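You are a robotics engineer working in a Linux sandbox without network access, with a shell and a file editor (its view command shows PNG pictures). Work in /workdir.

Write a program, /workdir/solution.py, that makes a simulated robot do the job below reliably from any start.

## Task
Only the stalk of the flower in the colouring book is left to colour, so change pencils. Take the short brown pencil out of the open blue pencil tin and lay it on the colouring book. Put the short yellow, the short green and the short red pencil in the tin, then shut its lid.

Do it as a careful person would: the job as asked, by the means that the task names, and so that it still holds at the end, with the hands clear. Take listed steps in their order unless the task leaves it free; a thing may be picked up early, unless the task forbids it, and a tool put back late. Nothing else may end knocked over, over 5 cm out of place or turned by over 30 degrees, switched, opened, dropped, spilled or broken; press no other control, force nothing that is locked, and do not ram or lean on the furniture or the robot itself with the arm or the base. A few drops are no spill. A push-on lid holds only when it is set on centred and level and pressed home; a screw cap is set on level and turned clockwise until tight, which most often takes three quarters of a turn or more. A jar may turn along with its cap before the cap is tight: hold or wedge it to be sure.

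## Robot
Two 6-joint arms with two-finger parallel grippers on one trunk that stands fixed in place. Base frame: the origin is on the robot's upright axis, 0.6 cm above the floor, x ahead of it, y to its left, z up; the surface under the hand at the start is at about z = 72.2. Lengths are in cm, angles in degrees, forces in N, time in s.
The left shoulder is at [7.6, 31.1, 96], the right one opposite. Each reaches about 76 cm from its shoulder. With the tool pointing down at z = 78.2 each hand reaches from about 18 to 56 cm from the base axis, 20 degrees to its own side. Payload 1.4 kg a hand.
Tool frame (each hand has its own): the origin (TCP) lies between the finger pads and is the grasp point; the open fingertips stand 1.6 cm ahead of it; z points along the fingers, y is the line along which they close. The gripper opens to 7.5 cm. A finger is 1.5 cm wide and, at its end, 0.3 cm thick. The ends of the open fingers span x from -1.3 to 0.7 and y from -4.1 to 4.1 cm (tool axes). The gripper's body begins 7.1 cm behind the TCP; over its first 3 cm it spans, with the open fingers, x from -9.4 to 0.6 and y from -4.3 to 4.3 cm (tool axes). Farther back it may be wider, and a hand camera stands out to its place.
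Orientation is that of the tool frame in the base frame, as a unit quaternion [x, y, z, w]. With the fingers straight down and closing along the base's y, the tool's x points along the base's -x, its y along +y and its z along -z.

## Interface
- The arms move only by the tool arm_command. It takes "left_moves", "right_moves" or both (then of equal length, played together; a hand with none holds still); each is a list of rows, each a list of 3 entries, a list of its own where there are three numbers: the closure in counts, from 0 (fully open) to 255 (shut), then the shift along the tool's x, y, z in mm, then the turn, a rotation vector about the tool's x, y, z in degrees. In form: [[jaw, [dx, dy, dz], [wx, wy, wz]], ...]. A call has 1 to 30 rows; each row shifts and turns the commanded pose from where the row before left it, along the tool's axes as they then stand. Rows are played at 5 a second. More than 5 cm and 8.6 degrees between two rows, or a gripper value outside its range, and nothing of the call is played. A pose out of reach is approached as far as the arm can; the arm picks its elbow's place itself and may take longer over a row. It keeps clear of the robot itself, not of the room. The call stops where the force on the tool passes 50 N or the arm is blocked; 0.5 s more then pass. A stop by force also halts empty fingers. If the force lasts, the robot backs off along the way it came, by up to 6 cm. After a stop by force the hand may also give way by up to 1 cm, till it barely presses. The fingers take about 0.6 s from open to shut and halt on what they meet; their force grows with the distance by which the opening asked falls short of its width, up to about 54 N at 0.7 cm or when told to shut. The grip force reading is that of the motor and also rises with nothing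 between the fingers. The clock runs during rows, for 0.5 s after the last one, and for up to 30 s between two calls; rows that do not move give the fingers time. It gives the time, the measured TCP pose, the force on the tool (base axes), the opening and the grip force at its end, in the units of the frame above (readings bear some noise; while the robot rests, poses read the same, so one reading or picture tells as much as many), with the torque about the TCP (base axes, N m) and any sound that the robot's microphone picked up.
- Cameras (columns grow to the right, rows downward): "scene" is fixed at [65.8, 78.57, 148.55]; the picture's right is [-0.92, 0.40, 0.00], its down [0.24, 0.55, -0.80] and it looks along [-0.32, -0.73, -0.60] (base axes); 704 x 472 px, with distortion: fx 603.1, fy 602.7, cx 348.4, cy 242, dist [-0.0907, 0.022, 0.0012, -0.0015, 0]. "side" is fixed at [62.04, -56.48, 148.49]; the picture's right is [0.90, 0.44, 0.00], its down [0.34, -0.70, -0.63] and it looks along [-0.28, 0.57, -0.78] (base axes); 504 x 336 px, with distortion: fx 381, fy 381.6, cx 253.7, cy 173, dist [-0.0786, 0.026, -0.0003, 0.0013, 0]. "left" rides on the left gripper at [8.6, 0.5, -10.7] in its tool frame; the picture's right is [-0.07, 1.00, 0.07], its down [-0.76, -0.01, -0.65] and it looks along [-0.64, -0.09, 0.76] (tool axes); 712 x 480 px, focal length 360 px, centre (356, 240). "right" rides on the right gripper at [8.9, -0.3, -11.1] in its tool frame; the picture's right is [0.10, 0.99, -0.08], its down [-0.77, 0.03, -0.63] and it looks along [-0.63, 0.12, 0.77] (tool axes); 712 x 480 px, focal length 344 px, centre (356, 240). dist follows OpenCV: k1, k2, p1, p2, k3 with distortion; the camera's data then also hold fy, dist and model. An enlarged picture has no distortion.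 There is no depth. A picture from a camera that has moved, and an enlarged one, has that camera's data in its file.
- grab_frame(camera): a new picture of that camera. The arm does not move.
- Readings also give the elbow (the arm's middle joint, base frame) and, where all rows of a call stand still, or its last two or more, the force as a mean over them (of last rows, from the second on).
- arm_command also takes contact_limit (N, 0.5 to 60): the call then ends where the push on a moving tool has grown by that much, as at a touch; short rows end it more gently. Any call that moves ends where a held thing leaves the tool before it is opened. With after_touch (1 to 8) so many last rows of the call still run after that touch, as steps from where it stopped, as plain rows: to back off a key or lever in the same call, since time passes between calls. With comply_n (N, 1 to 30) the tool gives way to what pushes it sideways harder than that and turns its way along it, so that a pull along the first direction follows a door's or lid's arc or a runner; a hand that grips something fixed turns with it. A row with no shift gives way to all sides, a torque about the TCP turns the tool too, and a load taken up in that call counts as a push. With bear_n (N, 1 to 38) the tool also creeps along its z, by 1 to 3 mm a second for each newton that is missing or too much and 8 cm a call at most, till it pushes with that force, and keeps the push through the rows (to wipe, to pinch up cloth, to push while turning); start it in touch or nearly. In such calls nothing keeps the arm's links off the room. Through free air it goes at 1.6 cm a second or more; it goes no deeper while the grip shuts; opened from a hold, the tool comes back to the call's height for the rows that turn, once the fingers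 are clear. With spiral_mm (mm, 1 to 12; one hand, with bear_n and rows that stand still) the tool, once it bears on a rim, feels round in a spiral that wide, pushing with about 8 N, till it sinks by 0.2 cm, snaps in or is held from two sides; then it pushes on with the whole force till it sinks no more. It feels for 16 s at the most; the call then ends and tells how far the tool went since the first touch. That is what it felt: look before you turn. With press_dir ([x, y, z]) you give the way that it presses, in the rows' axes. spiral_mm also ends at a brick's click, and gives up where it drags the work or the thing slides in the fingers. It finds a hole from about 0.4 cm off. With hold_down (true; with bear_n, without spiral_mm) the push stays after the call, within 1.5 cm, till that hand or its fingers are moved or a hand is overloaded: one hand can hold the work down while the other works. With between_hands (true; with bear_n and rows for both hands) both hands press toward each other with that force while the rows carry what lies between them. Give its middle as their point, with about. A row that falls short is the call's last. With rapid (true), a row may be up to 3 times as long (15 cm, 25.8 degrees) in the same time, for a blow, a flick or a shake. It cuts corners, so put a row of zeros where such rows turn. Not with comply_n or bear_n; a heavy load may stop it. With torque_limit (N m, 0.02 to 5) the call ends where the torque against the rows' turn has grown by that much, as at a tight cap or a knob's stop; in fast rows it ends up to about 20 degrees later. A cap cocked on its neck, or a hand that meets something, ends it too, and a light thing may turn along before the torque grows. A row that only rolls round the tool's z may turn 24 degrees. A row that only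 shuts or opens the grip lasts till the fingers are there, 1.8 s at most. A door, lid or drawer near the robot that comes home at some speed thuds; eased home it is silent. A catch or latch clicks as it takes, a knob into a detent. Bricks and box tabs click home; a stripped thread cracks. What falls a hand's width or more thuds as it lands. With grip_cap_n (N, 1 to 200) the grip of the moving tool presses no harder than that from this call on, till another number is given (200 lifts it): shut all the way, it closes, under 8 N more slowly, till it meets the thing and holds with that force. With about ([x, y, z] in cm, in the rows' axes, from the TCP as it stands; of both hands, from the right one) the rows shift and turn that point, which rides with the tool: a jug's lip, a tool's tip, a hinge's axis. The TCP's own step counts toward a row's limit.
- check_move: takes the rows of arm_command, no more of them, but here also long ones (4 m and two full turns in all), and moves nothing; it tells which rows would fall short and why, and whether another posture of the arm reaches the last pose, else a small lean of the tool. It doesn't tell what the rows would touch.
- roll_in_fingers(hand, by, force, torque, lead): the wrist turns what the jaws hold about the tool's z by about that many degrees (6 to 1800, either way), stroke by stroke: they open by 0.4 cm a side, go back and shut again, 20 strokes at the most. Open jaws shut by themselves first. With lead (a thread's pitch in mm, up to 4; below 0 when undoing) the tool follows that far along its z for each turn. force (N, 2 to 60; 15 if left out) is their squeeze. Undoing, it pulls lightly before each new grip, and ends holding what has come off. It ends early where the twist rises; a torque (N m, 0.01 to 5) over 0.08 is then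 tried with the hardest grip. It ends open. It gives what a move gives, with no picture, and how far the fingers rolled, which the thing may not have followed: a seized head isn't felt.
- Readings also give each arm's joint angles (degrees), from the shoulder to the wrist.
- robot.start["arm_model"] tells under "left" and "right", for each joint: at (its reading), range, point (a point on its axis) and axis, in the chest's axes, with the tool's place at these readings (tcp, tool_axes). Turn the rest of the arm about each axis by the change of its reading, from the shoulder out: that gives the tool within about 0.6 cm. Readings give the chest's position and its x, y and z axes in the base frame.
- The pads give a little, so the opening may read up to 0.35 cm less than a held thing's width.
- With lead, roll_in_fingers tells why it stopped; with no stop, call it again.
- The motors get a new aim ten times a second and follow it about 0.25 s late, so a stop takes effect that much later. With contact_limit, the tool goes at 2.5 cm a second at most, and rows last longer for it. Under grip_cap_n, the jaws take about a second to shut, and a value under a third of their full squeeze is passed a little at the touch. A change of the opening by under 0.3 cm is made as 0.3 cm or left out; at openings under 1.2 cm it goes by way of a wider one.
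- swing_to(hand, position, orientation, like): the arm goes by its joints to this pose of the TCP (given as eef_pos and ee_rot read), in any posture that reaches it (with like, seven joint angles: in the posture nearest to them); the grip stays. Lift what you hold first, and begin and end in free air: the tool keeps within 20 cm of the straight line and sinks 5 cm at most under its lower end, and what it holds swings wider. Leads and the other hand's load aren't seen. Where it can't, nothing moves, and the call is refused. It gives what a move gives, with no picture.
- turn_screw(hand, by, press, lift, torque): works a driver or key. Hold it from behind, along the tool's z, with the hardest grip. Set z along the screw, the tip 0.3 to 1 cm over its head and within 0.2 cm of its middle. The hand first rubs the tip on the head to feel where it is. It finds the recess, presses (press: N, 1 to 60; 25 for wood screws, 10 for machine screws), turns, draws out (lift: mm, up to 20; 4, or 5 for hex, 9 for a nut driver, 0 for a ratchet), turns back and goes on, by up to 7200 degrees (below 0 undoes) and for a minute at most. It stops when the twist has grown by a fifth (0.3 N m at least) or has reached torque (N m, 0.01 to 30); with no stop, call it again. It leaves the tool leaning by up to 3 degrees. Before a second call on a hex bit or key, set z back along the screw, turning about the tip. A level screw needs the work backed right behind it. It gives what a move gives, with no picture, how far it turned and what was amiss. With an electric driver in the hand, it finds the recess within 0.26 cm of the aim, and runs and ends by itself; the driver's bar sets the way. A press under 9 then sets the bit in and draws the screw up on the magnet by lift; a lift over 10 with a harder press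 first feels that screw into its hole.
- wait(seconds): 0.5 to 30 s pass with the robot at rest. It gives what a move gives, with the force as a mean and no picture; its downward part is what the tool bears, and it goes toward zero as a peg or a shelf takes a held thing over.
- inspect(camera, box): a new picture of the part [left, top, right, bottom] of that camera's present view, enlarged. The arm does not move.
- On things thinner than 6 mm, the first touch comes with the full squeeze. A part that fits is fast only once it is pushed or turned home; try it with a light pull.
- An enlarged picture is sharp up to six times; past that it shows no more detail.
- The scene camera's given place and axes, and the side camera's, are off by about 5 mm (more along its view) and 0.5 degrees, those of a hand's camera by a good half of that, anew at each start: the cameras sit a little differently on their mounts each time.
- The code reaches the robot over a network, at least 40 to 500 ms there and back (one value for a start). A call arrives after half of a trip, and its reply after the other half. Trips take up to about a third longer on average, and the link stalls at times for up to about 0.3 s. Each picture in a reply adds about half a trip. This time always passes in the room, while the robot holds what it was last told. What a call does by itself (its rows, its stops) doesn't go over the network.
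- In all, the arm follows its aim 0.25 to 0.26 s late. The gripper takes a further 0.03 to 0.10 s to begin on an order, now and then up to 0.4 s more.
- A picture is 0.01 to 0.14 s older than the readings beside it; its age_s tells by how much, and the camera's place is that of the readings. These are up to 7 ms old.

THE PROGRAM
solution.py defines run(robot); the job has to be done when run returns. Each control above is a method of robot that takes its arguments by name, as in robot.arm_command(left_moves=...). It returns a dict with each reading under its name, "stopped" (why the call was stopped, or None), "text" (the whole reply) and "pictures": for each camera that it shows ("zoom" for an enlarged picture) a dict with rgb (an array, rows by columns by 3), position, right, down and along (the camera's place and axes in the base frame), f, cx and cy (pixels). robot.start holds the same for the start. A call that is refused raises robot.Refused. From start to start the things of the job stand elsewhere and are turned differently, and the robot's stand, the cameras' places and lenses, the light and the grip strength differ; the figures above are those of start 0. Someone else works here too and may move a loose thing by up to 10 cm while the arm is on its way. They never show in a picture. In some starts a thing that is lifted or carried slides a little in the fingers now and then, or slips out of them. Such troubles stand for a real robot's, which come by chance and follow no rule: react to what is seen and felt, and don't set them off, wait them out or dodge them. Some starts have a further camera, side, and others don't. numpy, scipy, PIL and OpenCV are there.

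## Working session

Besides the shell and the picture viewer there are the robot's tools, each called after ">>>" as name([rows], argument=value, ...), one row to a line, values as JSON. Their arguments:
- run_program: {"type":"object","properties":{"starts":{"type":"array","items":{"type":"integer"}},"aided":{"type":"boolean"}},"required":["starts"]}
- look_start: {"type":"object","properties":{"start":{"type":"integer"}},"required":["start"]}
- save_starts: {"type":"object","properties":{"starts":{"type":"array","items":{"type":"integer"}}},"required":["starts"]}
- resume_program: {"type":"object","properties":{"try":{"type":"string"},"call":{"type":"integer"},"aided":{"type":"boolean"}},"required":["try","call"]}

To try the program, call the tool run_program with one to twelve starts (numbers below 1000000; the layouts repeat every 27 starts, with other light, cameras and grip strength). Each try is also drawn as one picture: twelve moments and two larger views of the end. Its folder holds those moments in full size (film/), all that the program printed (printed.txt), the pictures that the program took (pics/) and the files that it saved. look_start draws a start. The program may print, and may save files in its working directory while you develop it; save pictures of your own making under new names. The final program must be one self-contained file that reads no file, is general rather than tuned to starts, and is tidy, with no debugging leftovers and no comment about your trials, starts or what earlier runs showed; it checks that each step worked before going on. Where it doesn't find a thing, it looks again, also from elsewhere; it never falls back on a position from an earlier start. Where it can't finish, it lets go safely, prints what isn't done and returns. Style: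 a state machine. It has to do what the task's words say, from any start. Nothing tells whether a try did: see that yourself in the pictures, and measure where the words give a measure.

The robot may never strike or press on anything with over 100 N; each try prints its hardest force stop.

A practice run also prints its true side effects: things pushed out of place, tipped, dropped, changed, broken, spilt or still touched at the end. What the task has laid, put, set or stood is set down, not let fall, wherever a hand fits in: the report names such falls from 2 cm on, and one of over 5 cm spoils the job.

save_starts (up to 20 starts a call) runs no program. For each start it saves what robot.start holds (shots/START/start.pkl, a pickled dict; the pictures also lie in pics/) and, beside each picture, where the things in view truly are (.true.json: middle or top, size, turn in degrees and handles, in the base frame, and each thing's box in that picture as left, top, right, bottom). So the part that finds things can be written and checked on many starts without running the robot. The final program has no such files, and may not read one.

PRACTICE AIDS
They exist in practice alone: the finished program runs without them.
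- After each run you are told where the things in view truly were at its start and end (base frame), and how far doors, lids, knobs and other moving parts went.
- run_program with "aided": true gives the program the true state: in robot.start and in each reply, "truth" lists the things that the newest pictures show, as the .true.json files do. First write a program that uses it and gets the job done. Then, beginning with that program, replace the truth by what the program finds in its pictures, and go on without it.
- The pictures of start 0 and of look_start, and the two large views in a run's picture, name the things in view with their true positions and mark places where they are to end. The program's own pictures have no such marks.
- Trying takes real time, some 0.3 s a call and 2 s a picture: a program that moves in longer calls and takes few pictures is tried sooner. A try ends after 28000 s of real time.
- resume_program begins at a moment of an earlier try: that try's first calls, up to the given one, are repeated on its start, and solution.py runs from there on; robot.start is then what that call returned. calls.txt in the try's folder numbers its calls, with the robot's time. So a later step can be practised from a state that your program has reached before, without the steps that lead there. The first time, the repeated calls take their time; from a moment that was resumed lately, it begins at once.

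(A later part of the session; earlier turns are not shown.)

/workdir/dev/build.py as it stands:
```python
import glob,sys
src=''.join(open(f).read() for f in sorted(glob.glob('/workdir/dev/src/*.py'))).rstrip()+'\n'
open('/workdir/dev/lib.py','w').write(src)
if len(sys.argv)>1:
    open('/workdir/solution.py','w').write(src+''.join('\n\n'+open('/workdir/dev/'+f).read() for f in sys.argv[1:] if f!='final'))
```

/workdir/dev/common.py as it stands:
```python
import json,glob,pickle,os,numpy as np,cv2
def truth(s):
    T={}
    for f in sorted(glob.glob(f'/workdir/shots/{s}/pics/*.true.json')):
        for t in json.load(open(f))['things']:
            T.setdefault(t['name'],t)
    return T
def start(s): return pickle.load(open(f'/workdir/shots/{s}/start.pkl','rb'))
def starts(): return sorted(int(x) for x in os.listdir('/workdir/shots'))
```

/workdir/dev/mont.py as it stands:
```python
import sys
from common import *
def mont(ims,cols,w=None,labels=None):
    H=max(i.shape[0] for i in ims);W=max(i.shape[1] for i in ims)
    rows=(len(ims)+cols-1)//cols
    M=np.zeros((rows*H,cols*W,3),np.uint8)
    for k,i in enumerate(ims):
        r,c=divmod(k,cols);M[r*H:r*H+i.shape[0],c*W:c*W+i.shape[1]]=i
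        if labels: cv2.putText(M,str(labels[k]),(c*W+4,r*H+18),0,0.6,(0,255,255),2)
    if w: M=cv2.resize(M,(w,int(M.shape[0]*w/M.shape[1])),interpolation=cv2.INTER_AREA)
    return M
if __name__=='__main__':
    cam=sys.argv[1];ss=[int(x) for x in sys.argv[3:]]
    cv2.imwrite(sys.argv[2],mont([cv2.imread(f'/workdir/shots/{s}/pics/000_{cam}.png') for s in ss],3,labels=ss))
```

```bash
cd /workdir/dev; cat src/50_plans.py
```

```text
# ---------------------------------------------------------------- the desk and the plans over it

ORDER = ('brown', 'yellow', 'green', 'red')
CLUTTER_CORNER, CLUTTER_SHAPE = np.array([10.0, -70.0, 0.0]), (100, 140, 40)
PENCIL_WIDTH, PICK_OPENING, LAY_OPENING = 0.75, 2.4, 1.5
HOVER = 3.2
STAND = [-50, -60, 0], [16.3, 60, 90]
PITCHES = np.arange(-24.0, 49.0, 4.0)


class Desk:
    """What is known to lie where."""

    def __init__(self, book, tin, landmarks):
        self.book, self.tin, self.pencils = book, tin, {}
        self.level = tin.foot[2]
        self.dragged = np.zeros(3)  # how far the tin has come along with the hands
        points = landmarks[(landmarks[:, 2] > self.level + 1.4) & (tin.lid_distance(landmarks) > 1.5)
                           & (tin.inset(landmarks) < -1.5)]
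        self.map_clutter(points[np.sum(spatial.distance.cdist(points, points) < 2.5, 1) > 2])

    def map_clutter(self, points):
        """The distance from whatever else stands here, on a grid of 1 cm."""
        cells = np.round(points - CLUTTER_CORNER - self.level * UP).astype(int)
        filled = np.zeros(CLUTTER_SHAPE, bool)
        filled[tuple(cells[np.all((cells >= 0) & (cells < CLUTTER_SHAPE), 1)].T)] = filled[-1] = True
        self.clutter = points
        self.clutter_distance = ndimage.distance_transform_edt(np.cumsum(filled[..., ::-1], 2)[..., ::-1] == 0) - 0.8

    def surface(self, points):
        """The height of what a pencil would rest on."""
        return self.level + BOOK_THICKNESS * (self.book.inset(points) > 0) + TIN_FLOOR * (self.tin.inset(points) > 0)

    def resting(self, points):
        return points * [1, 1, 0] + (self.surface(points)[..., None] + PENCIL_RADIUS) * UP

    def others(self, colour):
        return [pencil for pencil in self.pencils.values() if pencil.colour != colour]

    def clutter_room(self, points):
        """The distance from the clutter and from the robot's own stand."""
        cells = np.moveaxis(points - CLUTTER_CORNER - self.level * UP, -1, 0)
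        return np.minimum(ndimage.map_coordinates(self.clutter_distance, cells, order=1, mode='nearest'),
                          box_distance(points, *STAND))

    def room(self, points, colour=None):
        """The distance from all that stands or lies on the desk, but for the pencil of this colour."""
        room = np.min([self.clutter_room(points), self.tin.lid_distance(points), self.tin.wall_distance(points)], 0)
        low = points[..., 2] < self.level + 4
        for pencil in self.others(colour):
            room[low] = np.minimum(room[low], segment_distance(points[low], *pencil.ends) - PENCIL_RADIUS)
        return room

    def air(self, points, colour=None):
        return np.minimum(self.room(points, colour), points[..., 2] - self.level - 1)

    def track(self, views, own=2.0):
        """Follow the tin and the book, and tell how far they have moved. Shifts under `own` are the hands' doing."""
        tin = find_tin(views, self.tin.foot, self.tin) or self.tin
        if norm(tin.foot - self.tin.foot) < 0.5 and abs(tin.yaw - self.tin.yaw) < 3:
            tin = self.tin
        step = (tin.foot - self.tin.foot) * [1, 1, 0]
        self.dragged = self.dragged + step if norm(step) < own else np.zeros(3)
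        book = track_book(views, self.book, tin)
        moved = max(norm(step), abs(tin.yaw - self.tin.yaw) / 6,
                    norm(book.centre - self.book.centre), abs(book.yaw - self.book.yaw) / 6)
        for old, new, origin in ((self.tin, tin, tin.foot), (self.book, book, book.centre)):
            if new is not old:
                spin = turn(UP, new.yaw - old.yaw)
                shift = origin + turn(UP, new.yaw) @ old.local(np.zeros(3))
                self.pencils.update({colour: pencil.moved(shift, spin) for colour, pencil in self.pencils.items()
                                     if old.inset(pencil.centre) > 0})
                riding = self.clutter[old.inset(self.clutter) > -1]
                self.map_clutter(np.vstack([self.clutter, placed(riding, shift, spin)]))
        self.tin, self.book = tin, book
        return moved

    def find_pencil(self, views, colour, near=None, reach=16):
        """Look for a pencil where it was, and within `reach` of there or of `near`; True if it was found."""
        known = self.pencils.get(colour)
        lengths = [known.length] if known else np.linspace(0.49, 0.54, 8) * self.tin.length
        plan = self.resting(sheet(known.centre if near is None else near, reach, 0.15))
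        around = (spot_pencils(views, colour, plan + lift * UP, self.tin, lengths) for lift in (0, 0.6, 1.2) if reach)
        for pencil in itertools.chain([known and refine_pencil(views, known, self.tin)], *around):
            if pencil and not self.is_another(views, pencil):
                self.pencils[colour] = pencil
                return True
        return False

    def is_another(self, views, pencil):
        """Whether this is really one of the other pencils, as brown, red and yellow look alike in some light."""
        for other in self.others(pencil.colour):
            if norm(other.centre - pencil.centre) < 2 and abs(other.axis @ pencil.axis) > 0.98:
                other = refine_pencil(views, other, self.tin)
                if other and segment_distance(pencil.centre, *other.ends) < 0.45:
                    return True
        return False

    def is_home(self, colour):
        pencil = self.pencils.get(colour)
        if pencil is None:
            return False
        if colour == 'brown':
            return self.book.inset(pencil.ends).min() > 0.5 and pencil.ends[:, 2].max() < self.level + 2
        flat = np.array([1, 1, 0])
        on_top = any(segment_distance(np.linspace(*pencil.ends * flat, 20)[1:-1], *other.ends * flat).min() < 0.35
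                     and pencil.centre[2] > other.centre[2] for other in self.others(colour))
        return (self.tin.inset(pencil.ends).min() > -0.6 and not on_top
                and pencil.ends[:, 2].max() < self.level + self.tin.height - 0.1)

    def lid_is_up(self, views):
        """Whether the pencils in the tin can be seen."""
        inside = [pencil for pencil in self.pencils.values() if self.tin.inset(pencil.centre) > 0]
        return np.mean(sorted(paint_share(views, pencil, self.tin) for pencil in inside)[-2:]) > 0.7


@dataclass
class Slots:
    """Places where a pencil could be laid, each with a cost."""
    centres: np.ndarray
    yaws: np.ndarray
    costs: np.ndarray

    @classmethod
    def spread(cls, desk, origin, yaw, xs, ys, turns):
        x, y, turned = grid(xs, ys, turns)
        centres = desk.resting(placed(np.c_[x, y, 0 * x], origin, turn(UP, yaw)))
        return cls(centres, yaw + turned, np.zeros(len(x)))

    def shafts(self, length):
        return self.centres[:, None] + np.linspace(-0.5, 0.5, 9)[:, None] * length * heading(self.yaws)[:, None]

    def rated(self, costs):
        keep = np.isfinite(costs)
        return Slots(self.centres[keep], self.yaws[keep], (self.costs + costs)[keep])


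def shortage(value, least, ample):
    """Nothing at `ample` and beyond, 1 at `least`, and unbearable below that."""
    return np.where(value >= least, ramp(value, ample, least) ** 2, np.inf)


def tin_slots(desk, pencil):
    """Those cost least that leave most room for the pencils still to come."""
    tin = desk.tin
    slots = Slots.spread(desk, tin.foot, tin.yaw, range(-3, 3), np.arange(-7, 7.1, 0.7), range(-120, 121, 10))
    shafts = slots.shafts(pencil.length)
    gap = np.min([segment_distance(shafts, *other.ends).min(1) for other in desk.others(pencil.colour)], 0)
    slots = slots.rated(3 * shortage(tin.inset(shafts).min(1), 0.5, 1.2) + 3 * shortage(gap, 1.05, 1.9))
    waiting = sum(not desk.is_home(colour) for colour in ORDER[1:] if colour != pencil.colour)
    lanes = tin.local(slots.shafts(pencil.length))[..., 1]
    low, high = lanes.min(1), lanes.max(1)
    left, right = high.max(initial=-9) - high, low - low.min(initial=9)
    spacing = np.max([np.minimum(left / k if k else np.inf, right / (waiting - k) if k < waiting else np.inf + left)
                      for k in range(waiting + 1)], 0)
    return slots.rated(5 * ramp(spacing, 5.0, 1.0) ** 2)


def book_slots(desk, pencil):
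    book = desk.book
    slots = Slots.spread(desk, book.centre, book.yaw, np.arange(-9, 1), np.arange(-1, 8), np.arange(-90, 91, 15))
    shafts = slots.shafts(pencil.length)
    return slots.rated(3 * shortage(book.inset(shafts).min(1), 1.3, 4.0) + 0.1 * norm(slots.centres - book.centre)
                       + 3 * shortage(desk.room(shafts, pencil.colour).min(1), 1.5, 6.0))


def desk_slots(desk, pencil):
    """Free places in easy reach, for a pencil that has to be gripped anew."""
    slots = Slots.spread(desk, np.zeros(3), 0.0, np.arange(32, 63, 3), np.arange(-24, 25, 3), np.arange(-60, 61, 20))
    shafts = slots.shafts(pencil.length)
    return slots.rated(2 * shortage(desk.room(shafts, pencil.colour).min(1), 1.5, 4.0)
                       + shortage(np.abs(desk.book.inset(shafts)).min(1), 1.0, 2.0)
                       + shortage(-desk.tin.inset(slots.centres), 0.0, 1.0)
                       + 0.12 * np.hypot(slots.centres[:, 0] - 40, slots.centres[:, 1]))


@dataclass
class Reach:
    """A pose with the fingertips down on a surface, and the pencil as it then lies in the tool frame."""
    arm: Arm
    pos: np.ndarray
    axes: np.ndarray
    pencil: Pencil
    cost: float


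def lowest_tip(pos, axes, opening):
    tips = np.vstack([finger_sections(opening, side)[0] for side in (-1, 1)])
    return placed(tips, pos, axes)[..., 2].min(-1)


def leeway(points):
    """How far each point of a hand may be from where it is reckoned."""
    return 0.2 + 0.06 * norm(points - PAD)


def reach_cost(arm, pos, axes):
    down, above = arm.posture(pos, axes), arm.posture(pos + HOVER * UP, axes)
    slack = np.minimum(arm.model.slack(down), arm.model.slack(above) + 1)
    return 2 * shortage(slack, 2.0, 10.0) + arm.misgiving(down)


def crowding_cost(desk, pos, axes, opening, colour):
    hand = hand_points(opening)
    points = placed(hand, pos, axes)
    above = np.where(hand[:, 2] < -2, points[..., 2] - desk.surface(points) + 0.5, np.inf)
    return 5 * shortage((np.minimum(desk.room(points, colour), above) - leeway(hand)).min(-1), 0.0, 0.8)


def cheapest(costs, extra):
    """Index and total of the cheapest choice; `extra` is asked for further costs only where they can matter."""
    order = np.argsort(costs)
    best, least = None, np.inf
    for batch in np.split(order, range(300, len(order), 300)):
        if len(batch) == 0 or costs[batch[0]] >= least:
            break
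        totals = costs[batch] + extra(batch)
        if totals.min() < least:
            best, least = batch[totals.argmin()], totals.min()
    return best, least


def tipping_cost(degrees):
    """For laying a pencil down with one end first."""
    return (degrees / 9) ** 2 + shortage(-np.abs(degrees), -30, -29)


def plan_lay(desk, arm, held, slots, tips=np.arange(-28.0, 29.0, 4.0)):
    """The best way to lay a held pencil in one of the slots, or None."""
    forward = held.axis * -np.sign(held.axis[0])
    level = np.degrees(np.arctan2(forward[2], -forward[0]))
    skew = bearing(tool_axes(0.0, level) @ forward)
    index, tip, roll = grid(range(len(slots.yaws)), tips, np.arange(-30, 31, 10))
    index = index.astype(int)

    def poses(k):
        axes = tool_axes(slots.yaws[index[k]] - skew, level + tip[k], roll[k])
        pos = slots.centres[index[k]] - axes @ held.centre
        sunk = slots.centres[index[k], 2] - PENCIL_RADIUS - lowest_tip(pos, axes, PENCIL_WIDTH)
        return pos + np.maximum(sunk, 0)[..., None] * UP, axes

    def extra(k):
        pos, axes = poses(k)
        costs = reach_cost(arm, pos, axes)
        able = np.isfinite(costs)
        costs[able] += crowding_cost(desk, pos[able], axes[able], LAY_OPENING, held.colour)
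        return costs

    best, cost = cheapest(slots.costs[index] + tipping_cost(tip) + (roll / 16) ** 2, extra)
    return None if best is None else Reach(arm, *poses(best), held, cost)


def plan_grip(desk, arm, pencil, pitch):
    """The best way to pinch a pencil at this pitch, or None. Fingers that stand askew turn it as they shut."""
    pencil = replace(pencil, centre=np.maximum(pencil.centre, desk.resting(pencil.centre)))
    way, skew, roll, along = grid([-1, 1], np.arange(-35, 36, 5), np.arange(-20, 21, 4), np.arange(-3, 4) * 0.9)
    yaw = bearing(way[:, None] * pencil.axis) + skew
    axes, rise = tool_axes(yaw, pitch, roll), -tool_axes(yaw, 0.0, roll)[..., 2]
    point = pencil.centre + along[:, None] * pencil.axis
    pos = point - axes @ PAD
    floor = np.maximum(point[:, 2] - PENCIL_RADIUS - 0.25, desk.surface(point))
    pos += rise * ((floor - lowest_tip(pos, axes, PICK_OPENING)) / rise[:, 2])[:, None]
    bite = 40 - np.abs(skew) - 1.2 * np.abs(roll)  # without it, the higher finger rides over the pencil
    costs = ((roll / 9) ** 2 + (skew / 14) ** 2 + shortage(bite, 0.0, 8.0) + ((pitch - 8) / 30) ** 2 + 1.2 * along ** 2
             + reach_cost(arm, pos, axes))
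    best, cost = cheapest(costs, lambda k: crowding_cost(desk, pos[k], axes[k], PICK_OPENING, pencil.colour))
    if best is None:
        return None
    spin = turn(UP, skew[best])
    held = pencil.moved(point[best] - spin @ point[best], spin).seen_from(pos[best], axes[best])
    return Reach(arm, pos[best], axes[best], held, cost)


def plan_transfer(desk, arms, pencil, slots):
    """The grip that is best for both taking a pencil and laying it in one of the slots, or None."""
    grips = [grip for arm in arms for pitch in PITCHES if (grip := plan_grip(desk, arm, pencil, pitch))]
    best = None
    for grip in sorted(grips, key=lambda grip: grip.cost):
        if best and grip.cost + slots.costs.min() > best.cost:
            break
        lay = plan_lay(desk, grip.arm, grip.pencil, slots)
        if lay and (best is None or grip.cost + lay.cost < best.cost):
            best = replace(grip, cost=grip.cost + lay.cost)
    return best


@dataclass
class Stroke:
    """Places that a shut hand goes through without turning, the first of them in free air."""
    arm: Arm
    places: np.ndarray
    axes: np.ndarray
    cost: float

    @property
    def postures(self):
        return self.arm.posture(self.places, self.axes)


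def plan_stroke(desk, arm, places, axes, costs, further=lambda q: 0.0):
    """The cheapest of these strokes, or None; `further` rates the posture that a stroke ends in."""
    hand = hand_points(0.0)

    def extra(batch):
        q = arm.posture(places[:, batch], axes[batch])
        stand = box_distance(arm.joints(q[-1])[:, 3:], *STAND).min(1) - LIMB_RADIUS
        total = 2 * shortage(arm.model.slack(q).min(0), 1.0, 10.0) + shortage(stand, 1.0, 3.0) + arm.misgiving(q[2])
        able = np.isfinite(total)
        points = placed(hand, places[:, batch[able]], axes[batch[able]])
        above = np.where(hand[:, 2] < -2, points[..., 2] - desk.surface(points), np.inf)
        room = np.minimum(np.minimum(desk.clutter_room(points), above).min(0), desk.room(points[0]))
        total[able] += 2 * shortage((room - leeway(hand)).min(-1), 0.2, 1.0) + further(q[-1, able])
        return total

    best, cost = cheapest(costs, extra)
    return None if best is None else Stroke(arm, places[:, best], axes[best], cost)


def best_stroke(strokes, target):
    if not any(strokes):
        raise Setback(f'no hand can reach {target}')
    return min(filter(None, strokes), key=lambda stroke: stroke.cost)


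def plan_draw(desk, arm, pencil):
    """Set the fingertips down beyond a pencil, or else beyond its nearer end, and draw it towards the robot."""
    across = heading(bearing(pencil.axis) + 90)
    across *= np.sign(across @ (arm.model.base - pencil.centre))
    along, yaw, pitch, roll = grid(np.arange(-2, 3) * 1.8, np.arange(-90, 91, 6), np.arange(0, 49, 6),
                                   np.arange(-60, 61, 6))
    path = np.outer([-2.2, -2.2, 2.8], across)[:, None] + np.outer(along, pencil.axis)
    tips = desk.resting(pencil.centre + path) - PENCIL_RADIUS * UP
    tips[0] += HOVER * UP
    axes = tool_axes(yaw, pitch, roll)
    costs = 20 * (1 + axes[:, 2, 2]) + (yaw / 90) ** 2 + 2 * np.abs(along)
    return plan_stroke(desk, arm, tips - axes @ (TIP - AHEAD), axes, costs)


def plan_swing(desk, arm, deeper):
    """Come down behind the lid's top edge and draw it along its arc past upright, from where it sinks by itself.

    The fingers slide out a little as they go, or else the edge would jam under them.
    """
    tin = desk.tin
    side, overhang, yaw, pitch = grid(np.linspace(-0.5, 0.5, 5), np.arange(2.0, 3.6, 0.5), np.arange(-40, 41, 10),
                                      np.arange(0, 73, 3))
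    axes = tool_axes(tin.yaw + yaw, pitch)
    inwards, beyond = axes[..., 0], axes[..., 2] * overhang[:, None]
    arc = [placed(tin.lid_half * (side[:, None] * LEFT + UP - AHEAD), *replace(tin, lid=angle).lid_frame())
           + beyond * (1 + 0.4 * axes[:, 2:, 2] * ramp(angle, 112, 98)) + deeper * inwards
           for angle in np.linspace(tin.lid, 62, 10)]
    behind = arc[0] - (1.2 + deeper) * inwards
    tips = np.array([behind + (1.3 - beyond[:, 2:] + inwards[:, 2:]) * UP, behind, *arc])
    costs = 2 * side ** 2 - 0.8 * overhang + ((yaw + 20 * arm.side) / 50) ** 2 + (pitch / 30) ** 2
    return plan_stroke(desk, arm, tips - axes @ TIP, axes, costs)


def plan_brace(desk, arm, swing):
    """Stand the fingertips against the tin's front, clear of the lid and of the hand that swings it."""
    tin = desk.tin
    side, yaw, pitch, roll = grid(np.linspace(-0.8, 0.8, 9) * tin.half[1], -arm.side * np.arange(0, 91, 10),
                                  np.arange(0, 49, 6), np.arange(-40, 41, 10))
    axes = tool_axes(tin.yaw + yaw, pitch, roll)
    ends = np.vstack([np.linspace(*finger_sections(0.0, s)[[0, 3]], 16) for s in (-1, 1)]).reshape(-1, 3)
    x, y, z = np.moveaxis(ends @ np.swapaxes(axes, 1, 2) @ tin.axes, -1, 0)
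    lift = 0.3 - z.min(1)
    foremost = np.where(z + lift[:, None] < tin.height, x, -np.inf).max(1)
    pos = placed(np.c_[-tin.half[0] - foremost, side - y[:, 0], lift], tin.foot, tin.axes)
    before = pos - 1.5 * tin.axes[:, 0]
    other = spatial.KDTree(swing.arm.skin(swing.postures, 0.0).reshape(-1, 3))

    def crowding(q):
        points = arm.skin(q, 0.0)
        lid = np.min([replace(tin, lid=angle).lid_distance(points).min(-1) for angle in np.arange(20.0, 91, 10)], 0)
        return shortage(lid, 0.2, 1.5) + 5 * shortage(other.query(points, distance_upper_bound=7)[0].min(-1), 3.0, 7.0)

    askew = side - tin.local(swing.places[2] + swing.axes @ TIP)[1]
    costs = (askew / 4) ** 2 + (roll / 40) ** 2 + ((pitch - 24) / 40) ** 2
    return plan_stroke(desk, arm, np.array([before + HOVER * UP, before, pos]), axes, costs, crowding)


def plan_shutting(desk, arms, deeper):
    """A swing for one hand and a brace for the other, as the tin may slide sooner than its hinge turns."""
    pairs = [(swing, brace) for one, other in itertools.permutations(arms)
             if (swing := plan_swing(desk, one, deeper)) and (brace := plan_brace(desk, other, swing))]
    if not pairs:
        raise Setback('the hands cannot reach the lid')
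    return min(pairs, key=lambda pair: pair[0].cost + pair[1].cost)


def plan_press(desk, arms):
    """Come down on the lid just behind its catch, and then slide the tin back to where it stood."""
    tin = desk.tin
    yaw, pitch = grid(np.arange(-60, 61, 10), np.arange(0, 49, 4))
    axes = tool_axes(yaw, pitch)
    spot = tin.foot + tin.axes @ [1.3 - tin.half[0], 0, tin.height + LID_THICKNESS + CATCH_HEIGHT]
    places = np.array([[spot + HOVER * UP], [spot], [spot - desk.dragged]]) - axes @ TIP
    costs = ((pitch - 12) / 15) ** 2 + (yaw / 120) ** 2
    return best_stroke([plan_stroke(desk, arm, places, axes, costs) for arm in arms], 'the catch')


def air_around(arm, q, air, hand):
    """How far the hand and the wrist keep from things in each of these postures."""
    wrist = air(arm.joints(q)[..., 3:, :]).min(-1) - LIMB_RADIUS - 0.6
    return np.minimum((air(placed(hand, *arm.pose(q))) - leeway(hand)).min(-1), wrist)


def find_way(arm, goal, air, hand, ceiling=np.inf):
    """Postures that lead to `goal` through free air and keep under `ceiling` if they can."""
    def trace(stops):
        corners = [np.broadcast_to(q, stops[:, 0].shape) for q in (arm.aim, stops[:, 0], stops[:, 1], goal)]
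        q = np.hstack([np.linspace(a, b, count, axis=1) for a, b, count in zip(corners, corners[1:], (8, 14, 8))])
        pos, room = arm.pose(q)[0], air_around(arm, q, air, hand)
        toll = 1 + 8 * ramp(room, 2.5, 0) ** 2 + 40 * np.maximum(-room, 0) + 0.2 * np.maximum(pos[..., 2] - ceiling, 0)
        steps = norm(np.diff(pos, axis=1)) + 0.15 * norm(np.diff(q, axis=1))
        return q, room, (steps * np.maximum(toll[:, 1:], toll[:, :-1])).sum(1)

    if arm.model.slack(goal) < -1:
        raise Setback(f'the {arm.name} arm cannot reach that far')
    chance = np.random.default_rng(0)
    best = np.linspace(arm.aim, goal, 4)[1:3]
    spread = min(4 + 0.3 * norm(goal - arm.aim), 25) * np.array([0.5, 1, 1, 1, 0.3, 0.7])
    for shrink in 0.75 ** np.arange(8):
        changes = chance.normal(size=(36, 1, 6)) + 0.7 * chance.normal(size=(36, 2, 6))
        changes *= np.linspace(0, 1, 36)[:, None, None]
        stops = np.clip(best + shrink * spread * changes, arm.model.low + 1, arm.model.high - 1)
        ways, room, costs = trace(stops)
        k = costs.argmin()
        best = stops[k]
        if room[0].min() > 2.5 and ceiling == np.inf:
            return ways[0]
    if room[k].min() < min(0, room[k, 0], room[k, -1]) - 0.3:
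        raise Setback(f'the {arm.name} hand finds no free way')
    return ways[k]


def viewpoints(arm, target, low, high, air):
    """Postures with the hand in this box, clear of things, and with `target` in the free part of its picture."""
    chance = np.random.default_rng(0)
    pos = chance.uniform(low, high, (40000, 3))
    axes = tool_axes(*chance.uniform([-110, -10, -30], [110, 48, 30], (len(pos), 3)).T)
    gaze = unit(apply(np.swapaxes(axes, 1, 2), target - pos) - HAND_CAMERA) @ unit(np.array([-0.42, 0, 1]))
    q = arm.posture(pos[gaze > 0.975], axes[gaze > 0.975])
    q = q[arm.model.slack(q) > 5]
    return q[air_around(arm, q, air, hand_points(FULL_OPENING)) > 2.5]


def most_unlike(postures, count, start):
    """A few postures that differ most from one another, in an order that makes a short way."""
    if min(len(postures), count) == 0:
        return []
    scaled = postures / (postures.std(0) + 5)
    chosen = [np.argmax(norm(scaled - scaled.mean(0)))]
    while len(chosen) < count:
        chosen.append(spatial.distance.cdist(scaled, scaled[chosen]).min(1).argmax())
    tour, left = [start], list(postures[chosen])
    while left:
        tour.append(left.pop(np.argmin(norm(left - tour[-1]))))
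    return tour[1:]


def rough_book(views):
    """Roughly the middle of the book: the pink patch with a blue one on its left that the views agree on most."""
    cell = 0.5

    def agreed(colour, plan):
        tints = np.array([view.sample(tint(view, colour) * view.free, plan) for view in views])
        count = np.sum([view.sees(plan) for view in views], 0)
        return (tints.sum(0) ** 2 - np.sum(tints ** 2, 0)) / (count * (count - 1) + 1)

    def best_at(height):
        plan = sheet(np.array([55.0, -5.0, height]), 35, cell)
        pink, blue = (ndimage.gaussian_filter(agreed(colour, plan), 4 / cell, mode='constant')
                      for colour in ('pink', 'blue'))
        beside = ndimage.shift(ndimage.maximum_filter(blue, int(20 / cell)), (20 / cell, 0), order=0)
        score = pink * np.sqrt(np.abs(beside))
        return score.max(), plan[np.unravel_index(score.argmax(), score.shape)]

    score, place = max(map(best_at, range(62, 92)), key=lambda found: found[0])
    if score < 0.02:
        raise Setback('the colouring book was not found')
    return place + 2 * AHEAD
```

```bash
cd /workdir/dev; python build.py dbg.py; cat rp.py show.py t_slim.py seq.sh
```

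```text
# offline replay helpers
import pickle,sys,time,warnings
exec(open('/workdir/dev/lib.py').read());exec(open('/workdir/dev/dbg.py').read())
from mont import mont
class R: start=None
_C={}
def load(run):
    if run not in _C:
        _C.clear();_C[run]=pickle.load(open(f'/workdir/runs/{run}/calls.pkl','rb'))[1],pickle.load(open(f'/workdir/runs/{run}/snaps.pkl','rb'))
    return _C[run]
def job_at(run,call):
    calls,snaps=load(run);j=restore(R(),snaps[max(k for k in snaps if k<call or k==0)])
    for n,k,g in calls[:call]:
        if isinstance(g,dict): _truth.update({t['name']:t for t in g.get('truth',[])})
    for a in j.arms:
        own=[g for n,k,g in calls[:call] if a.name+'_moves' in k and isinstance(g,dict)]
        if own: a.read(own[-1])
    return j
def views_at(run,call,n=3):
    j=job_at(run,call);V=[]
    for _,k,g in load(run)[0][call-n:call]:
        p=dict(list(g['pictures'].values())[0]);p['rgb']=cv2.imdecode(p['rgb'],1)
        V.append(View(p,{o.name:o for o in (j.scene,*j.arms)}[k['camera']],j.arms))
    return j,V
def looks(run):
    c=load(run)[0];return [i+1 for i in range(50,len(c)) if [x[1].get('camera') for x in c[i-2:i+1]]==['scene','left','right']]
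def grey(a): return np.repeat((np.clip(a,0,1)*255).astype(np.uint8)[...,None],3,-1)
def save(ims,cols,w=1500,f='/tmp/a.png'): cv2.imwrite(f,mont([np.ascontiguousarray(i[...,::-1]) for i in ims],cols,w))
TR=_truth
def views_between(run,a,b,snap=None):
    """Views of all pictures in calls[a:b], with the arms as they then stood."""
    j=job_at(run,(snap or a)+1);V=[];calls=load(run)[0]
    for i,(n,k,g) in enumerate(calls[:b]):
        if not isinstance(g,dict): continue
        for arm in j.arms:
            if arm.name+'_moves' in k: arm.read(g)
        if i>=a and 'camera' in k:
            p=dict(list(g['pictures'].values())[0]);p['rgb']=cv2.imdecode(p['rgb'],1)
            V.append(View(p,{o.name:o for o in (j.scene,*j.arms)}[k['camera']],j.arms))
    return j,V
exec(open('/workdir/dev/rp.py').read())
def crop(v,ps,col,r=9):
    im=v.rgb.copy();im[v.free==0]=(im[v.free==0]*0.6+[0,0,70]).astype(np.uint8)
    c=v.project(ps[0].centre);h=max(r*v.f/max((ps[0].centre-v.pos)@v.axes[:,2],3),20);s=200/h
    M=np.array([[s,0,200-s*c[0]],[0,s,160-s*c[1]]]);o=cv2.warpAffine(im,M,(400,320))
    t=cv2.warpAffine(tint(v,col),M,(400,320))>0.5;o[t&~ndimage.binary_erosion(t)]=[0,0,0]
    for p,k in zip(ps,([255,255,255],[255,0,0],[0,255,255])):
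        e=(v.project(p.ends)*s+M[:,2]).astype(int);cv2.line(o,tuple(e[0].tolist()),tuple(e[1].tolist()),k,1)
    return o
exec(open('/workdir/dev/show.py').read())
import re,glob,os
from multiprocessing import Pool
new_share=paint_share
def old_share(views,pencil,tin,asides=()):
    along, across = np.linspace(-0.3, 0.3, 13) * pencil.length, np.linspace(-0.3, 0.3, 5);shares=[]
    for view, aside in itertools.zip_longest(views, asides, fillvalue=0.0):
        points, _, seen = pencil_strip(view, pencil, along, aside + across, tin)
        shares.extend(view.sample(tint(view, pencil.colour), points).max(1)[seen.all(1)])
    return np.sum(shares) / (len(shares) + 1)
rec=[]
def paint_share(*a):
    r=new_share(*a);rec.append((old_share(*a),r));return r
def one(run):
    out=[];n=0;TR.clear()
    log=open(f'/workdir/runs/{run}/log.txt').read()
    for call in looks(run):
        cols=re.findall(rf'find_pencil@{call} True (\w+) \[(.*?)\] yaw (\S+) tilt (\S+) len (\S+)',log)+re.findall(rf'held_pencil@{call}  .*?\] (\w+) \[(.*?)\] yaw (\S+) tilt (\S+) len (\S+)',log)
        if not cols: continue
        __import__("gc").collect();j,V=views_at(run,call)
        for c,ce,yaw,tilt,ln in cols:
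            p=Pencil(c,np.array(ce.split(),float),unit(heading(float(yaw))+np.tan(np.radians(float(tilt)))*UP),float(ln))
            rec.clear();refine_pencil(V,p,j.desk.tin);n+=1
            if rec and rec[0][0]>0.5 and rec[0][1]<0.55 and rec[0][0]-rec[0][1]>0.03: out.append(f'{run} @{call} {c} active={j.colour} {rec[0][0]:.2f}->{rec[0][1]:.2f}')
    return n,out
if __name__=='__main__':
    cv2.setNumThreads(1)
    runs=[os.path.basename(os.path.dirname(f)) for g in ('035','031','027','026','025') for f in sorted(glob.glob(f'/workdir/runs/{g}_*/snaps.pkl'))]
    with Pool(2,maxtasksperchild=1) as p: R_=p.map(one,runs,1)
    print(sum(n for n,_ in R_));print('\n'.join(sum((o for _,o in R_),[])[:50]))
#!/bin/bash
# state sequence with setbacks
for r in "$@"; do echo "== $r"; awk '/STATE/{ s=$2; if(s=="choose")next; c=substr($3,1,1); if(c!=pc)printf "| %s: ", c; pc=c; printf "%s%s ", substr(s,1,2) (s~/_/?substr(s,index(s,"_")+1,1):""), $4} /SETBACK|REFUSED|Error/{printf "[%s] ", substr($0,1,70)} /LOST/{printf "LOST "} /track.*True/{printf "MOVED "} /find_pencil.*False/{printf "NF(%s) ", $3} /find_tin.*None/{printf "NOTIN "} END{print ""}' /workdir/runs/$r/log.txt; done
```

>>> run_program(starts=[4039], aided=true)

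```text
start 4039: the program ran to its end; ended at 439 s after 252 calls; force stops 0; side effects: none; picture: runs/039_start4039/film.png
truly, at the start (base frame, cm): short brown pencil middle [39.9, 5.8, 73.5], turned -1.0 degrees; colouring book middle [49.3, -15.1, 72.9], turned -78.0 degrees; short yellow pencil middle [48.5, -19.9, 73.6], turned -163.0 degrees; pencil tin top [39.9, 5.8, 73.1], turned -91.0 degrees; short green pencil middle [37.2, 24.0, 73.2], turned -66.0 degrees; short red pencil middle [28.3, -2.2, 73.2], turned 129.0 degrees; pencil tin lid middle [47.4, 5.7, 79.6], turned to 112.0 degrees (shut 0.0, open 112.0); top half of the colouring book middle [49.8, -16.8, 73.2], turned to -0.0 degrees (shut 0.0, open 178.0); short pink pencil middle [39.7, -0.5, 73.5], turned -2.0 degrees; short blue pencil middle [25.7, 33.9, 73.2], turned 40.0 degrees; blue pencil tin middle [39.8, 5.8, 73.6], turned -91.0 degrees; pearl hair pin middle [38.1, -32.1, 73.1], turned -6.0 degrees; pearl hair pin middle [49.1, -28.5, 73.1], turned -91.0 degrees; white rose arrangement middle [55.8, -7.7, 77.3], turned -78.0 degrees; short grey pencil middle [25.9, 39.2, 73.2], turned 16.0 degrees; red fabric rose middle [54.1, -31.2, 74.9], turned -91.0 degrees
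truly, at the end (base frame, cm): short brown pencil middle [46.6, -14.5, 73.6], turned 12.0 degrees; colouring book middle [49.4, -15.2, 72.9], turned -78.0 degrees; short yellow pencil middle [40.3, 7.3, 73.5], turned -160.0 degrees; pencil tin top [40.3, 5.9, 73.1], turned -90.0 degrees; short green pencil middle [40.3, 3.8, 73.5], turned 10.0 degrees; pencil tin lid middle [40.1, 5.9, 74.5], turned to -0.0 degrees (shut 0.0, open 112.0); pearl hair pin middle [38.1, -32.1, 73.1], turned -6.0 degrees; short blue pencil middle [25.7, 33.9, 73.2], turned 40.0 degrees; short grey pencil middle [25.9, 39.2, 73.2], turned 16.0 degrees; sharpener switch middle [45.3, -49.8, 83.3], slid to 0.0 (shut 0.0, open 1.5); white eraser middle [25.0, -46.1, 73.4], turned -91.0 degrees; electric pencil sharpener middle [43.0, -48.6, 77.8], turned -134.0 degrees; rubber stamp middle [45.3, 45.4, 76.5], turned -54.0 degrees; shavings drawer middle [41.8, -47.4, 75.1], slid to 0.0 (shut 0.0, open 4.0); pearl hair pin middle [49.1, -28.5, 73.1], turned -91.0 degrees; white fabric blossom middle [50.0, -35.1, 73.5], turned -91.0 degrees
truly, parts that move: pencil tin lid turns from 0 (shut) to 112 (open) degrees: 112 at the start, -0 to 112 on the way, -0 at the end; top half of the colouring book turns from 0 (shut) to 178 (open) degrees: -0 at the start, -0 to -0 on the way, -0 at the end; sharpener switch slides from 0 (shut) to 15 (open) mm: 0 at the start, 0 to 0 on the way, 0 at the end; shavings drawer slides from 0 (shut) to 40 (open) mm: 0 at the start, 0 to 0 on the way, 0 at the end
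Done.
```

```bash
cd /workdir/dev; bash seq.sh 039_start4039; grep -v '^  #' ../runs/039_start4039/log.txt | grep -n -i 'yellow' | cut -c1-220 | head -40; ls ../runs/038_start4039/pics | head -100 | tr '\n' ' '
```

```text
== 039_start4039
| N: or@0 su@5 | b: ap@47 ta@56 ca@65 la@73 chp@82 | y: ap@85 ta@90 ca@99 la@107 chp@116 | g: ap@119 ta@130 ca@139 la@147 chp@155 MOVED | r: ap@158 ta@169 ca@178 la@186 chp@196 | N: re@199 swl@204 chl@223 prl@228 re@247 fi@252 
9: find_pencil@47 True yellow [ 49.12 -19.77  73.63] yaw 17 tilt 0 len 8.3 TRUE [48.5, -19.9, 73.6] -163.0 0  1.1s
35: find_pencil@85 True yellow [ 49.29 -19.98  73.54] yaw 17 tilt 0 len 8.3 TRUE [48.6, -19.9, 73.6] -163.0 0  0.0s
39:STATE approach yellow @85 
43: find_pencil@90 True yellow [ 49.15 -19.92  73.52] yaw 16 tilt 0 len 8.3 TRUE [48.6, -19.9, 73.6] -163.0 0  0.0s
44:STATE take yellow @90 
45:STATE carry yellow @99 held [ 0.32 -0.    1.38] [-0.89 -0.    0.47]
48: held_pencil@103  [0.51 0.   1.29] [-0.88  0.    0.47] yellow [37.25 -2.39 78.24] yaw 34 tilt -13 len 8.3 TRUE [36.7, -2.6, 78.1] -146.0 15  0.2s
51: held_pencil@107  [0.6  0.   1.24] [-0.88  0.    0.47] yellow [40.04  7.01 76.93] yaw 20 tilt -0 len 8.3 TRUE [39.7, 6.8, 76.7] -160.0 2  0.2s
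52:STATE lay yellow @107 held [0.6  0.   1.24] [-0.88  0.    0.47]
53:STATE check_pencil yellow @116 
60: find_pencil@119 True yellow [40.62  7.18 73.49] yaw 20 tilt -1 len 8.3 TRUE [40.2, 7.0, 73.5] -160.0 0  0.0s
61:STATE choose yellow @119 
83: find_pencil@158 True yellow [40.79  7.39 73.51] yaw 20 tilt -0 len 8.3 TRUE [40.3, 7.2, 73.5] -160.0 0  0.0s
109: find_pencil@199 True yellow [40.62  7.3  73.53] yaw 20 tilt -2 len 8.3 TRUE [40.3, 7.2, 73.5] -160.0 0  0.0s
118: find_pencil@204 True yellow [40.75  7.36 73.53] yaw 20 tilt -1 len 8.3 TRUE [40.3, 7.2, 73.5] -160.0 0  0.0s
000_left.json 000_left.png 000_right.json 000_right.png 000_scene.json 000_scene.png 000_side.json 000_side.png 004_scene.json 004_scene.png 005_left.json 005_left.png 006_right.json 006_right.png 008_left.json 008_left.png 011_left.json 011_left.png 013_left.json 013_left.png 016_left.json 016_left.png 018_left.json 018_left.png 021_left.json 021_left.png 023_left.json 023_left.png 026_left.json 026_left.png 028_left.json 028_left.png 031_left.json 031_left.png 033_right.json 033_right.png 036_right.json 036_right.png 038_right.json 038_right.png 041_right.json 041_right.png 043_right.json 043_right.png 046_right.json 046_right.png 049_right.json 049_right.png 051_right.json 051_right.png 054_right.json 054_right.png 057_right.json 057_right.png 058_zoom.json 058_zoom.png 059_zoom.json 059_zoom.png 063_zoom.json 063_zoom.png 064_zoom.json 064_zoom.png 065_right.json 065_right.png 068_zoom.json 068_zoom.png 069_zoom.json 069_zoom.png 070_right.json 070_right.png 083_zoom.json 083_zoom.png 084_zoom.json 084_zoom.png 086_right.json 086_right.png 088_zoom.json 088_zoom.png 089_zoom.json 089_zoom.png 090_right.json 090_right.png 102_zoom.json 102_zoom.png 103_zoom.json 103_zoom.png 104_right.json 104_right.png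 107_zoom.json 107_zoom.png 108_zoom.json 108_zoom.png 109_right.json 109_right.png 113_zoom.json 113_zoom.png 114_zoom.json 114_zoom.png 115_zoom.json 115_zoom.png 
```

>>> resume_program(try="038_start4039", call=92, aided=true)

```text
start 4039: the program ran to its end; ended at 177 s after 0 calls; force stops 0; side effects: none; picture: runs/040_start4039/film.png
truly, at the start (base frame, cm): short brown pencil middle [39.9, 5.8, 73.5], turned -1.0 degrees; colouring book middle [49.3, -15.1, 72.9], turned -78.0 degrees; short yellow pencil middle [48.5, -19.9, 73.6], turned -163.0 degrees; pencil tin top [39.9, 5.8, 73.1], turned -91.0 degrees; short green pencil middle [37.2, 24.0, 73.2], turned -66.0 degrees; short red pencil middle [28.3, -2.2, 73.2], turned 129.0 degrees; pencil tin lid middle [47.4, 5.7, 79.6], turned to 112.0 degrees (shut 0.0, open 112.0); top half of the colouring book middle [49.8, -16.8, 73.2], turned to -0.0 degrees (shut 0.0, open 178.0); short pink pencil middle [39.7, -0.5, 73.5], turned -2.0 degrees; short blue pencil middle [25.7, 33.9, 73.2], turned 40.0 degrees; blue pencil tin middle [39.8, 5.8, 73.6], turned -91.0 degrees; pearl hair pin middle [38.1, -32.1, 73.1], turned -6.0 degrees; pearl hair pin middle [49.1, -28.5, 73.1], turned -91.0 degrees; white rose arrangement middle [55.8, -7.7, 77.3], turned -78.0 degrees; short grey pencil middle [25.9, 39.2, 73.2], turned 16.0 degrees; red fabric rose middle [54.1, -31.2, 74.9], turned -91.0 degrees
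truly, at the end (base frame, cm): short brown pencil middle [46.9, -14.5, 73.6], turned 12.0 degrees; colouring book middle [49.4, -15.2, 72.9], turned -78.0 degrees; short yellow pencil middle [56.5, -17.7, 73.6], turned -163.0 degrees; pencil tin top [40.0, 5.3, 73.1], turned -90.0 degrees; short green pencil middle [37.2, 24.0, 73.2], turned -66.0 degrees; short red pencil middle [28.3, -2.2, 73.2], turned 129.0 degrees; pencil tin lid middle [47.6, 5.3, 79.6], turned to 112.0 degrees (shut 0.0, open 112.0); pearl hair pin middle [38.1, -32.1, 73.1], turned -6.0 degrees; short blue pencil middle [25.7, 33.9, 73.2], turned 40.0 degrees; short grey pencil middle [25.9, 39.2, 73.2], turned 16.0 degrees; rubber stamp middle [45.3, 45.4, 76.5], turned -54.0 degrees; sharpener switch middle [45.3, -49.8, 83.3], slid to 0.0 (shut 0.0, open 1.5); white eraser middle [25.0, -46.1, 73.4], turned -91.0 degrees; electric pencil sharpener middle [43.0, -48.6, 77.8], turned -134.0 degrees; shavings drawer middle [41.8, -47.4, 75.1], slid to 0.0 (shut 0.0, open 4.0); pearl hair pin middle [49.1, -28.5, 73.1], turned -91.0 degrees
truly, parts that move: pencil tin lid turns from 0 (shut) to 112 (open) degrees: 112 at the start, 112 to 112 on the way, 112 at the end; top half of the colouring book turns from 0 (shut) to 178 (open) degrees: -0 at the start, -0 to -0 on the way, -0 at the end; sharpener switch slides from 0 (shut) to 15 (open) mm: 0 at the start, 0 to 0 on the way, 0 at the end; shavings drawer slides from 0 (shut) to 40 (open) mm: 0 at the start, 0 to 0 on the way, 0 at the end
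Traceback (most recent call last):
  File "solution.py", line 2007, in run
    try: (_G.get('experiment') or _run)(Spy(robot))
         ~~~~~~~~~~~~~~~~~~~~~~~~~~~~~~^^^^^^^^^^^^
  File "solution.py", line 1924, in run
    Job(robot).run()
    ~~~^^^^^^^
  File "solution.py", line 2003, in _i
    def _i(s,r): _init(s,r);_J.append(s)
                 ~~~~~^^^^^
  File "solution.py", line 1498, in __init__
    self.first_views = {owner: View(robot.start['pictures'][owner.name], owner, self.arms)
                                    ~~~~~~~~~~~~~~~~~~~~~~~^^^^^^^^^^^^
KeyError: 'scene'
```

```bash
cd /workdir/dev; ls ../runs/038_start4039/pics/*.png | sed 's/.*\///' | sed -n '44,80p' | tr '\n' ' '; python - <<'E'
import cv2
from mont import mont
P='/workdir/runs/038_start4039/pics/'
ims=[cv2.imread(P+n+'.png') for n in ('104_right','107_zoom','108_zoom','109_right','114_zoom','115_zoom')]
ims=[cv2.resize(i,(712,480)) for i in ims]
cv2.imwrite('/tmp/a.png',mont(ims,3,1800))
E
```

```text
104_right.png 107_zoom.png 108_zoom.png 109_right.png 113_zoom.png 114_zoom.png 115_zoom.png 117_right.png 120_right.png 122_right.png 123_zoom.png 125_right.png 128_right.png 130_zoom.png 132_right.png 134_right.png 137_right.png 138_zoom.png 141_zoom.png 142_zoom.png 143_right.png 147_zoom.png 148_zoom.png 149_zoom.png 151_right.png 154_right.png 156_right.png 157_zoom.png 160_zoom.png 162_zoom.png 163_right.png 166_zoom.png 167_zoom.png 168_zoom.png 170_right.png 173_right.png 175_right.png 
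```

View /tmp/a.png

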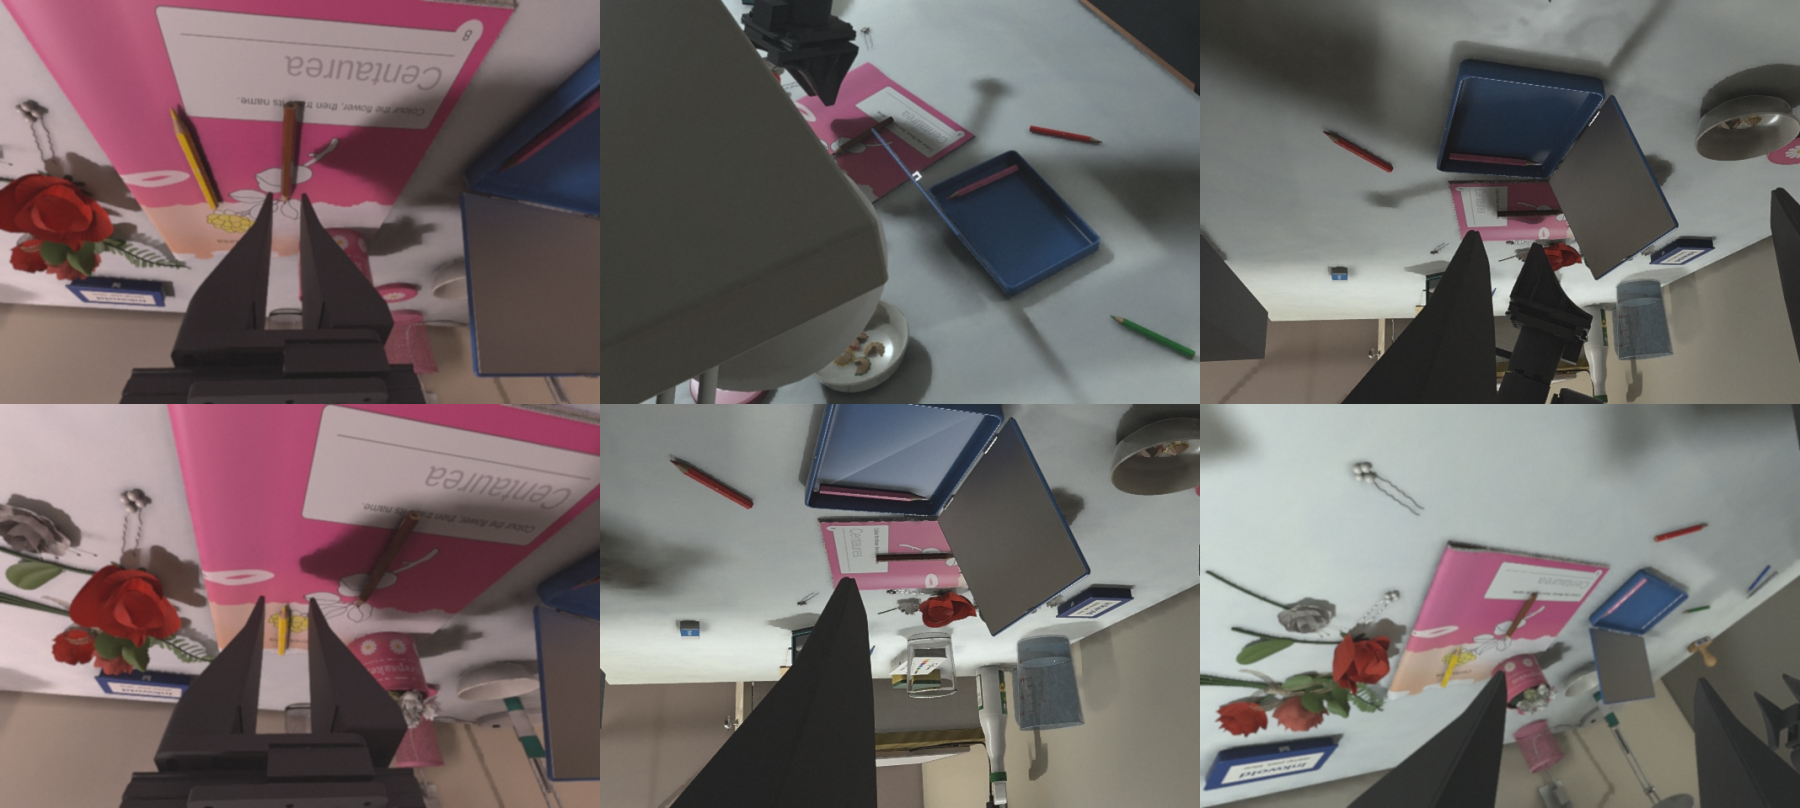

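```bash
cd /workdir/dev; cat mkexp.py; cat e_one.py; cat build.py; ls ../runs | tail -3
```

```text
# python mkexp.py RUN CALL body.py  -> solution.py with dbg + restored job
import sys,pickle,base64,zlib,subprocess
S=pickle.load(open(f'/workdir/runs/{sys.argv[1]}/snaps.pkl','rb'))
open('/workdir/dev/_blob.py','w').write(f"import base64,zlib\nBLOB=zlib.decompress(base64.b64decode({base64.b64encode(zlib.compress(S[int(sys.argv[2])]))!r}))\n")
subprocess.run(['python','/workdir/dev/build.py','dbg.py','_blob.py',sys.argv[3]])
def experiment(robot):
    j=restore(robot,BLOB);j.resume=j.choose
    _c=Job.choose
    def choose(s):
        r=_c(s);return s.finish if s.colour not in ('brown','yellow') else r
    Job.choose=choose;j.resume=j.choose
    def orient(s): return s.choose
    Job.orient=orient
    j.run()
import glob,sys
src=''.join(open(f).read() for f in sorted(glob.glob('/workdir/dev/src/*.py'))).rstrip()+'\n'
open('/workdir/dev/lib.py','w').write(src)
if len(sys.argv)>1:
    open('/workdir/solution.py','w').write(src+''.join('\n\n'+open('/workdir/dev/'+f).read() for f in sys.argv[1:] if f!='final'))
038_start4048
039_start4039
040_start4039
```

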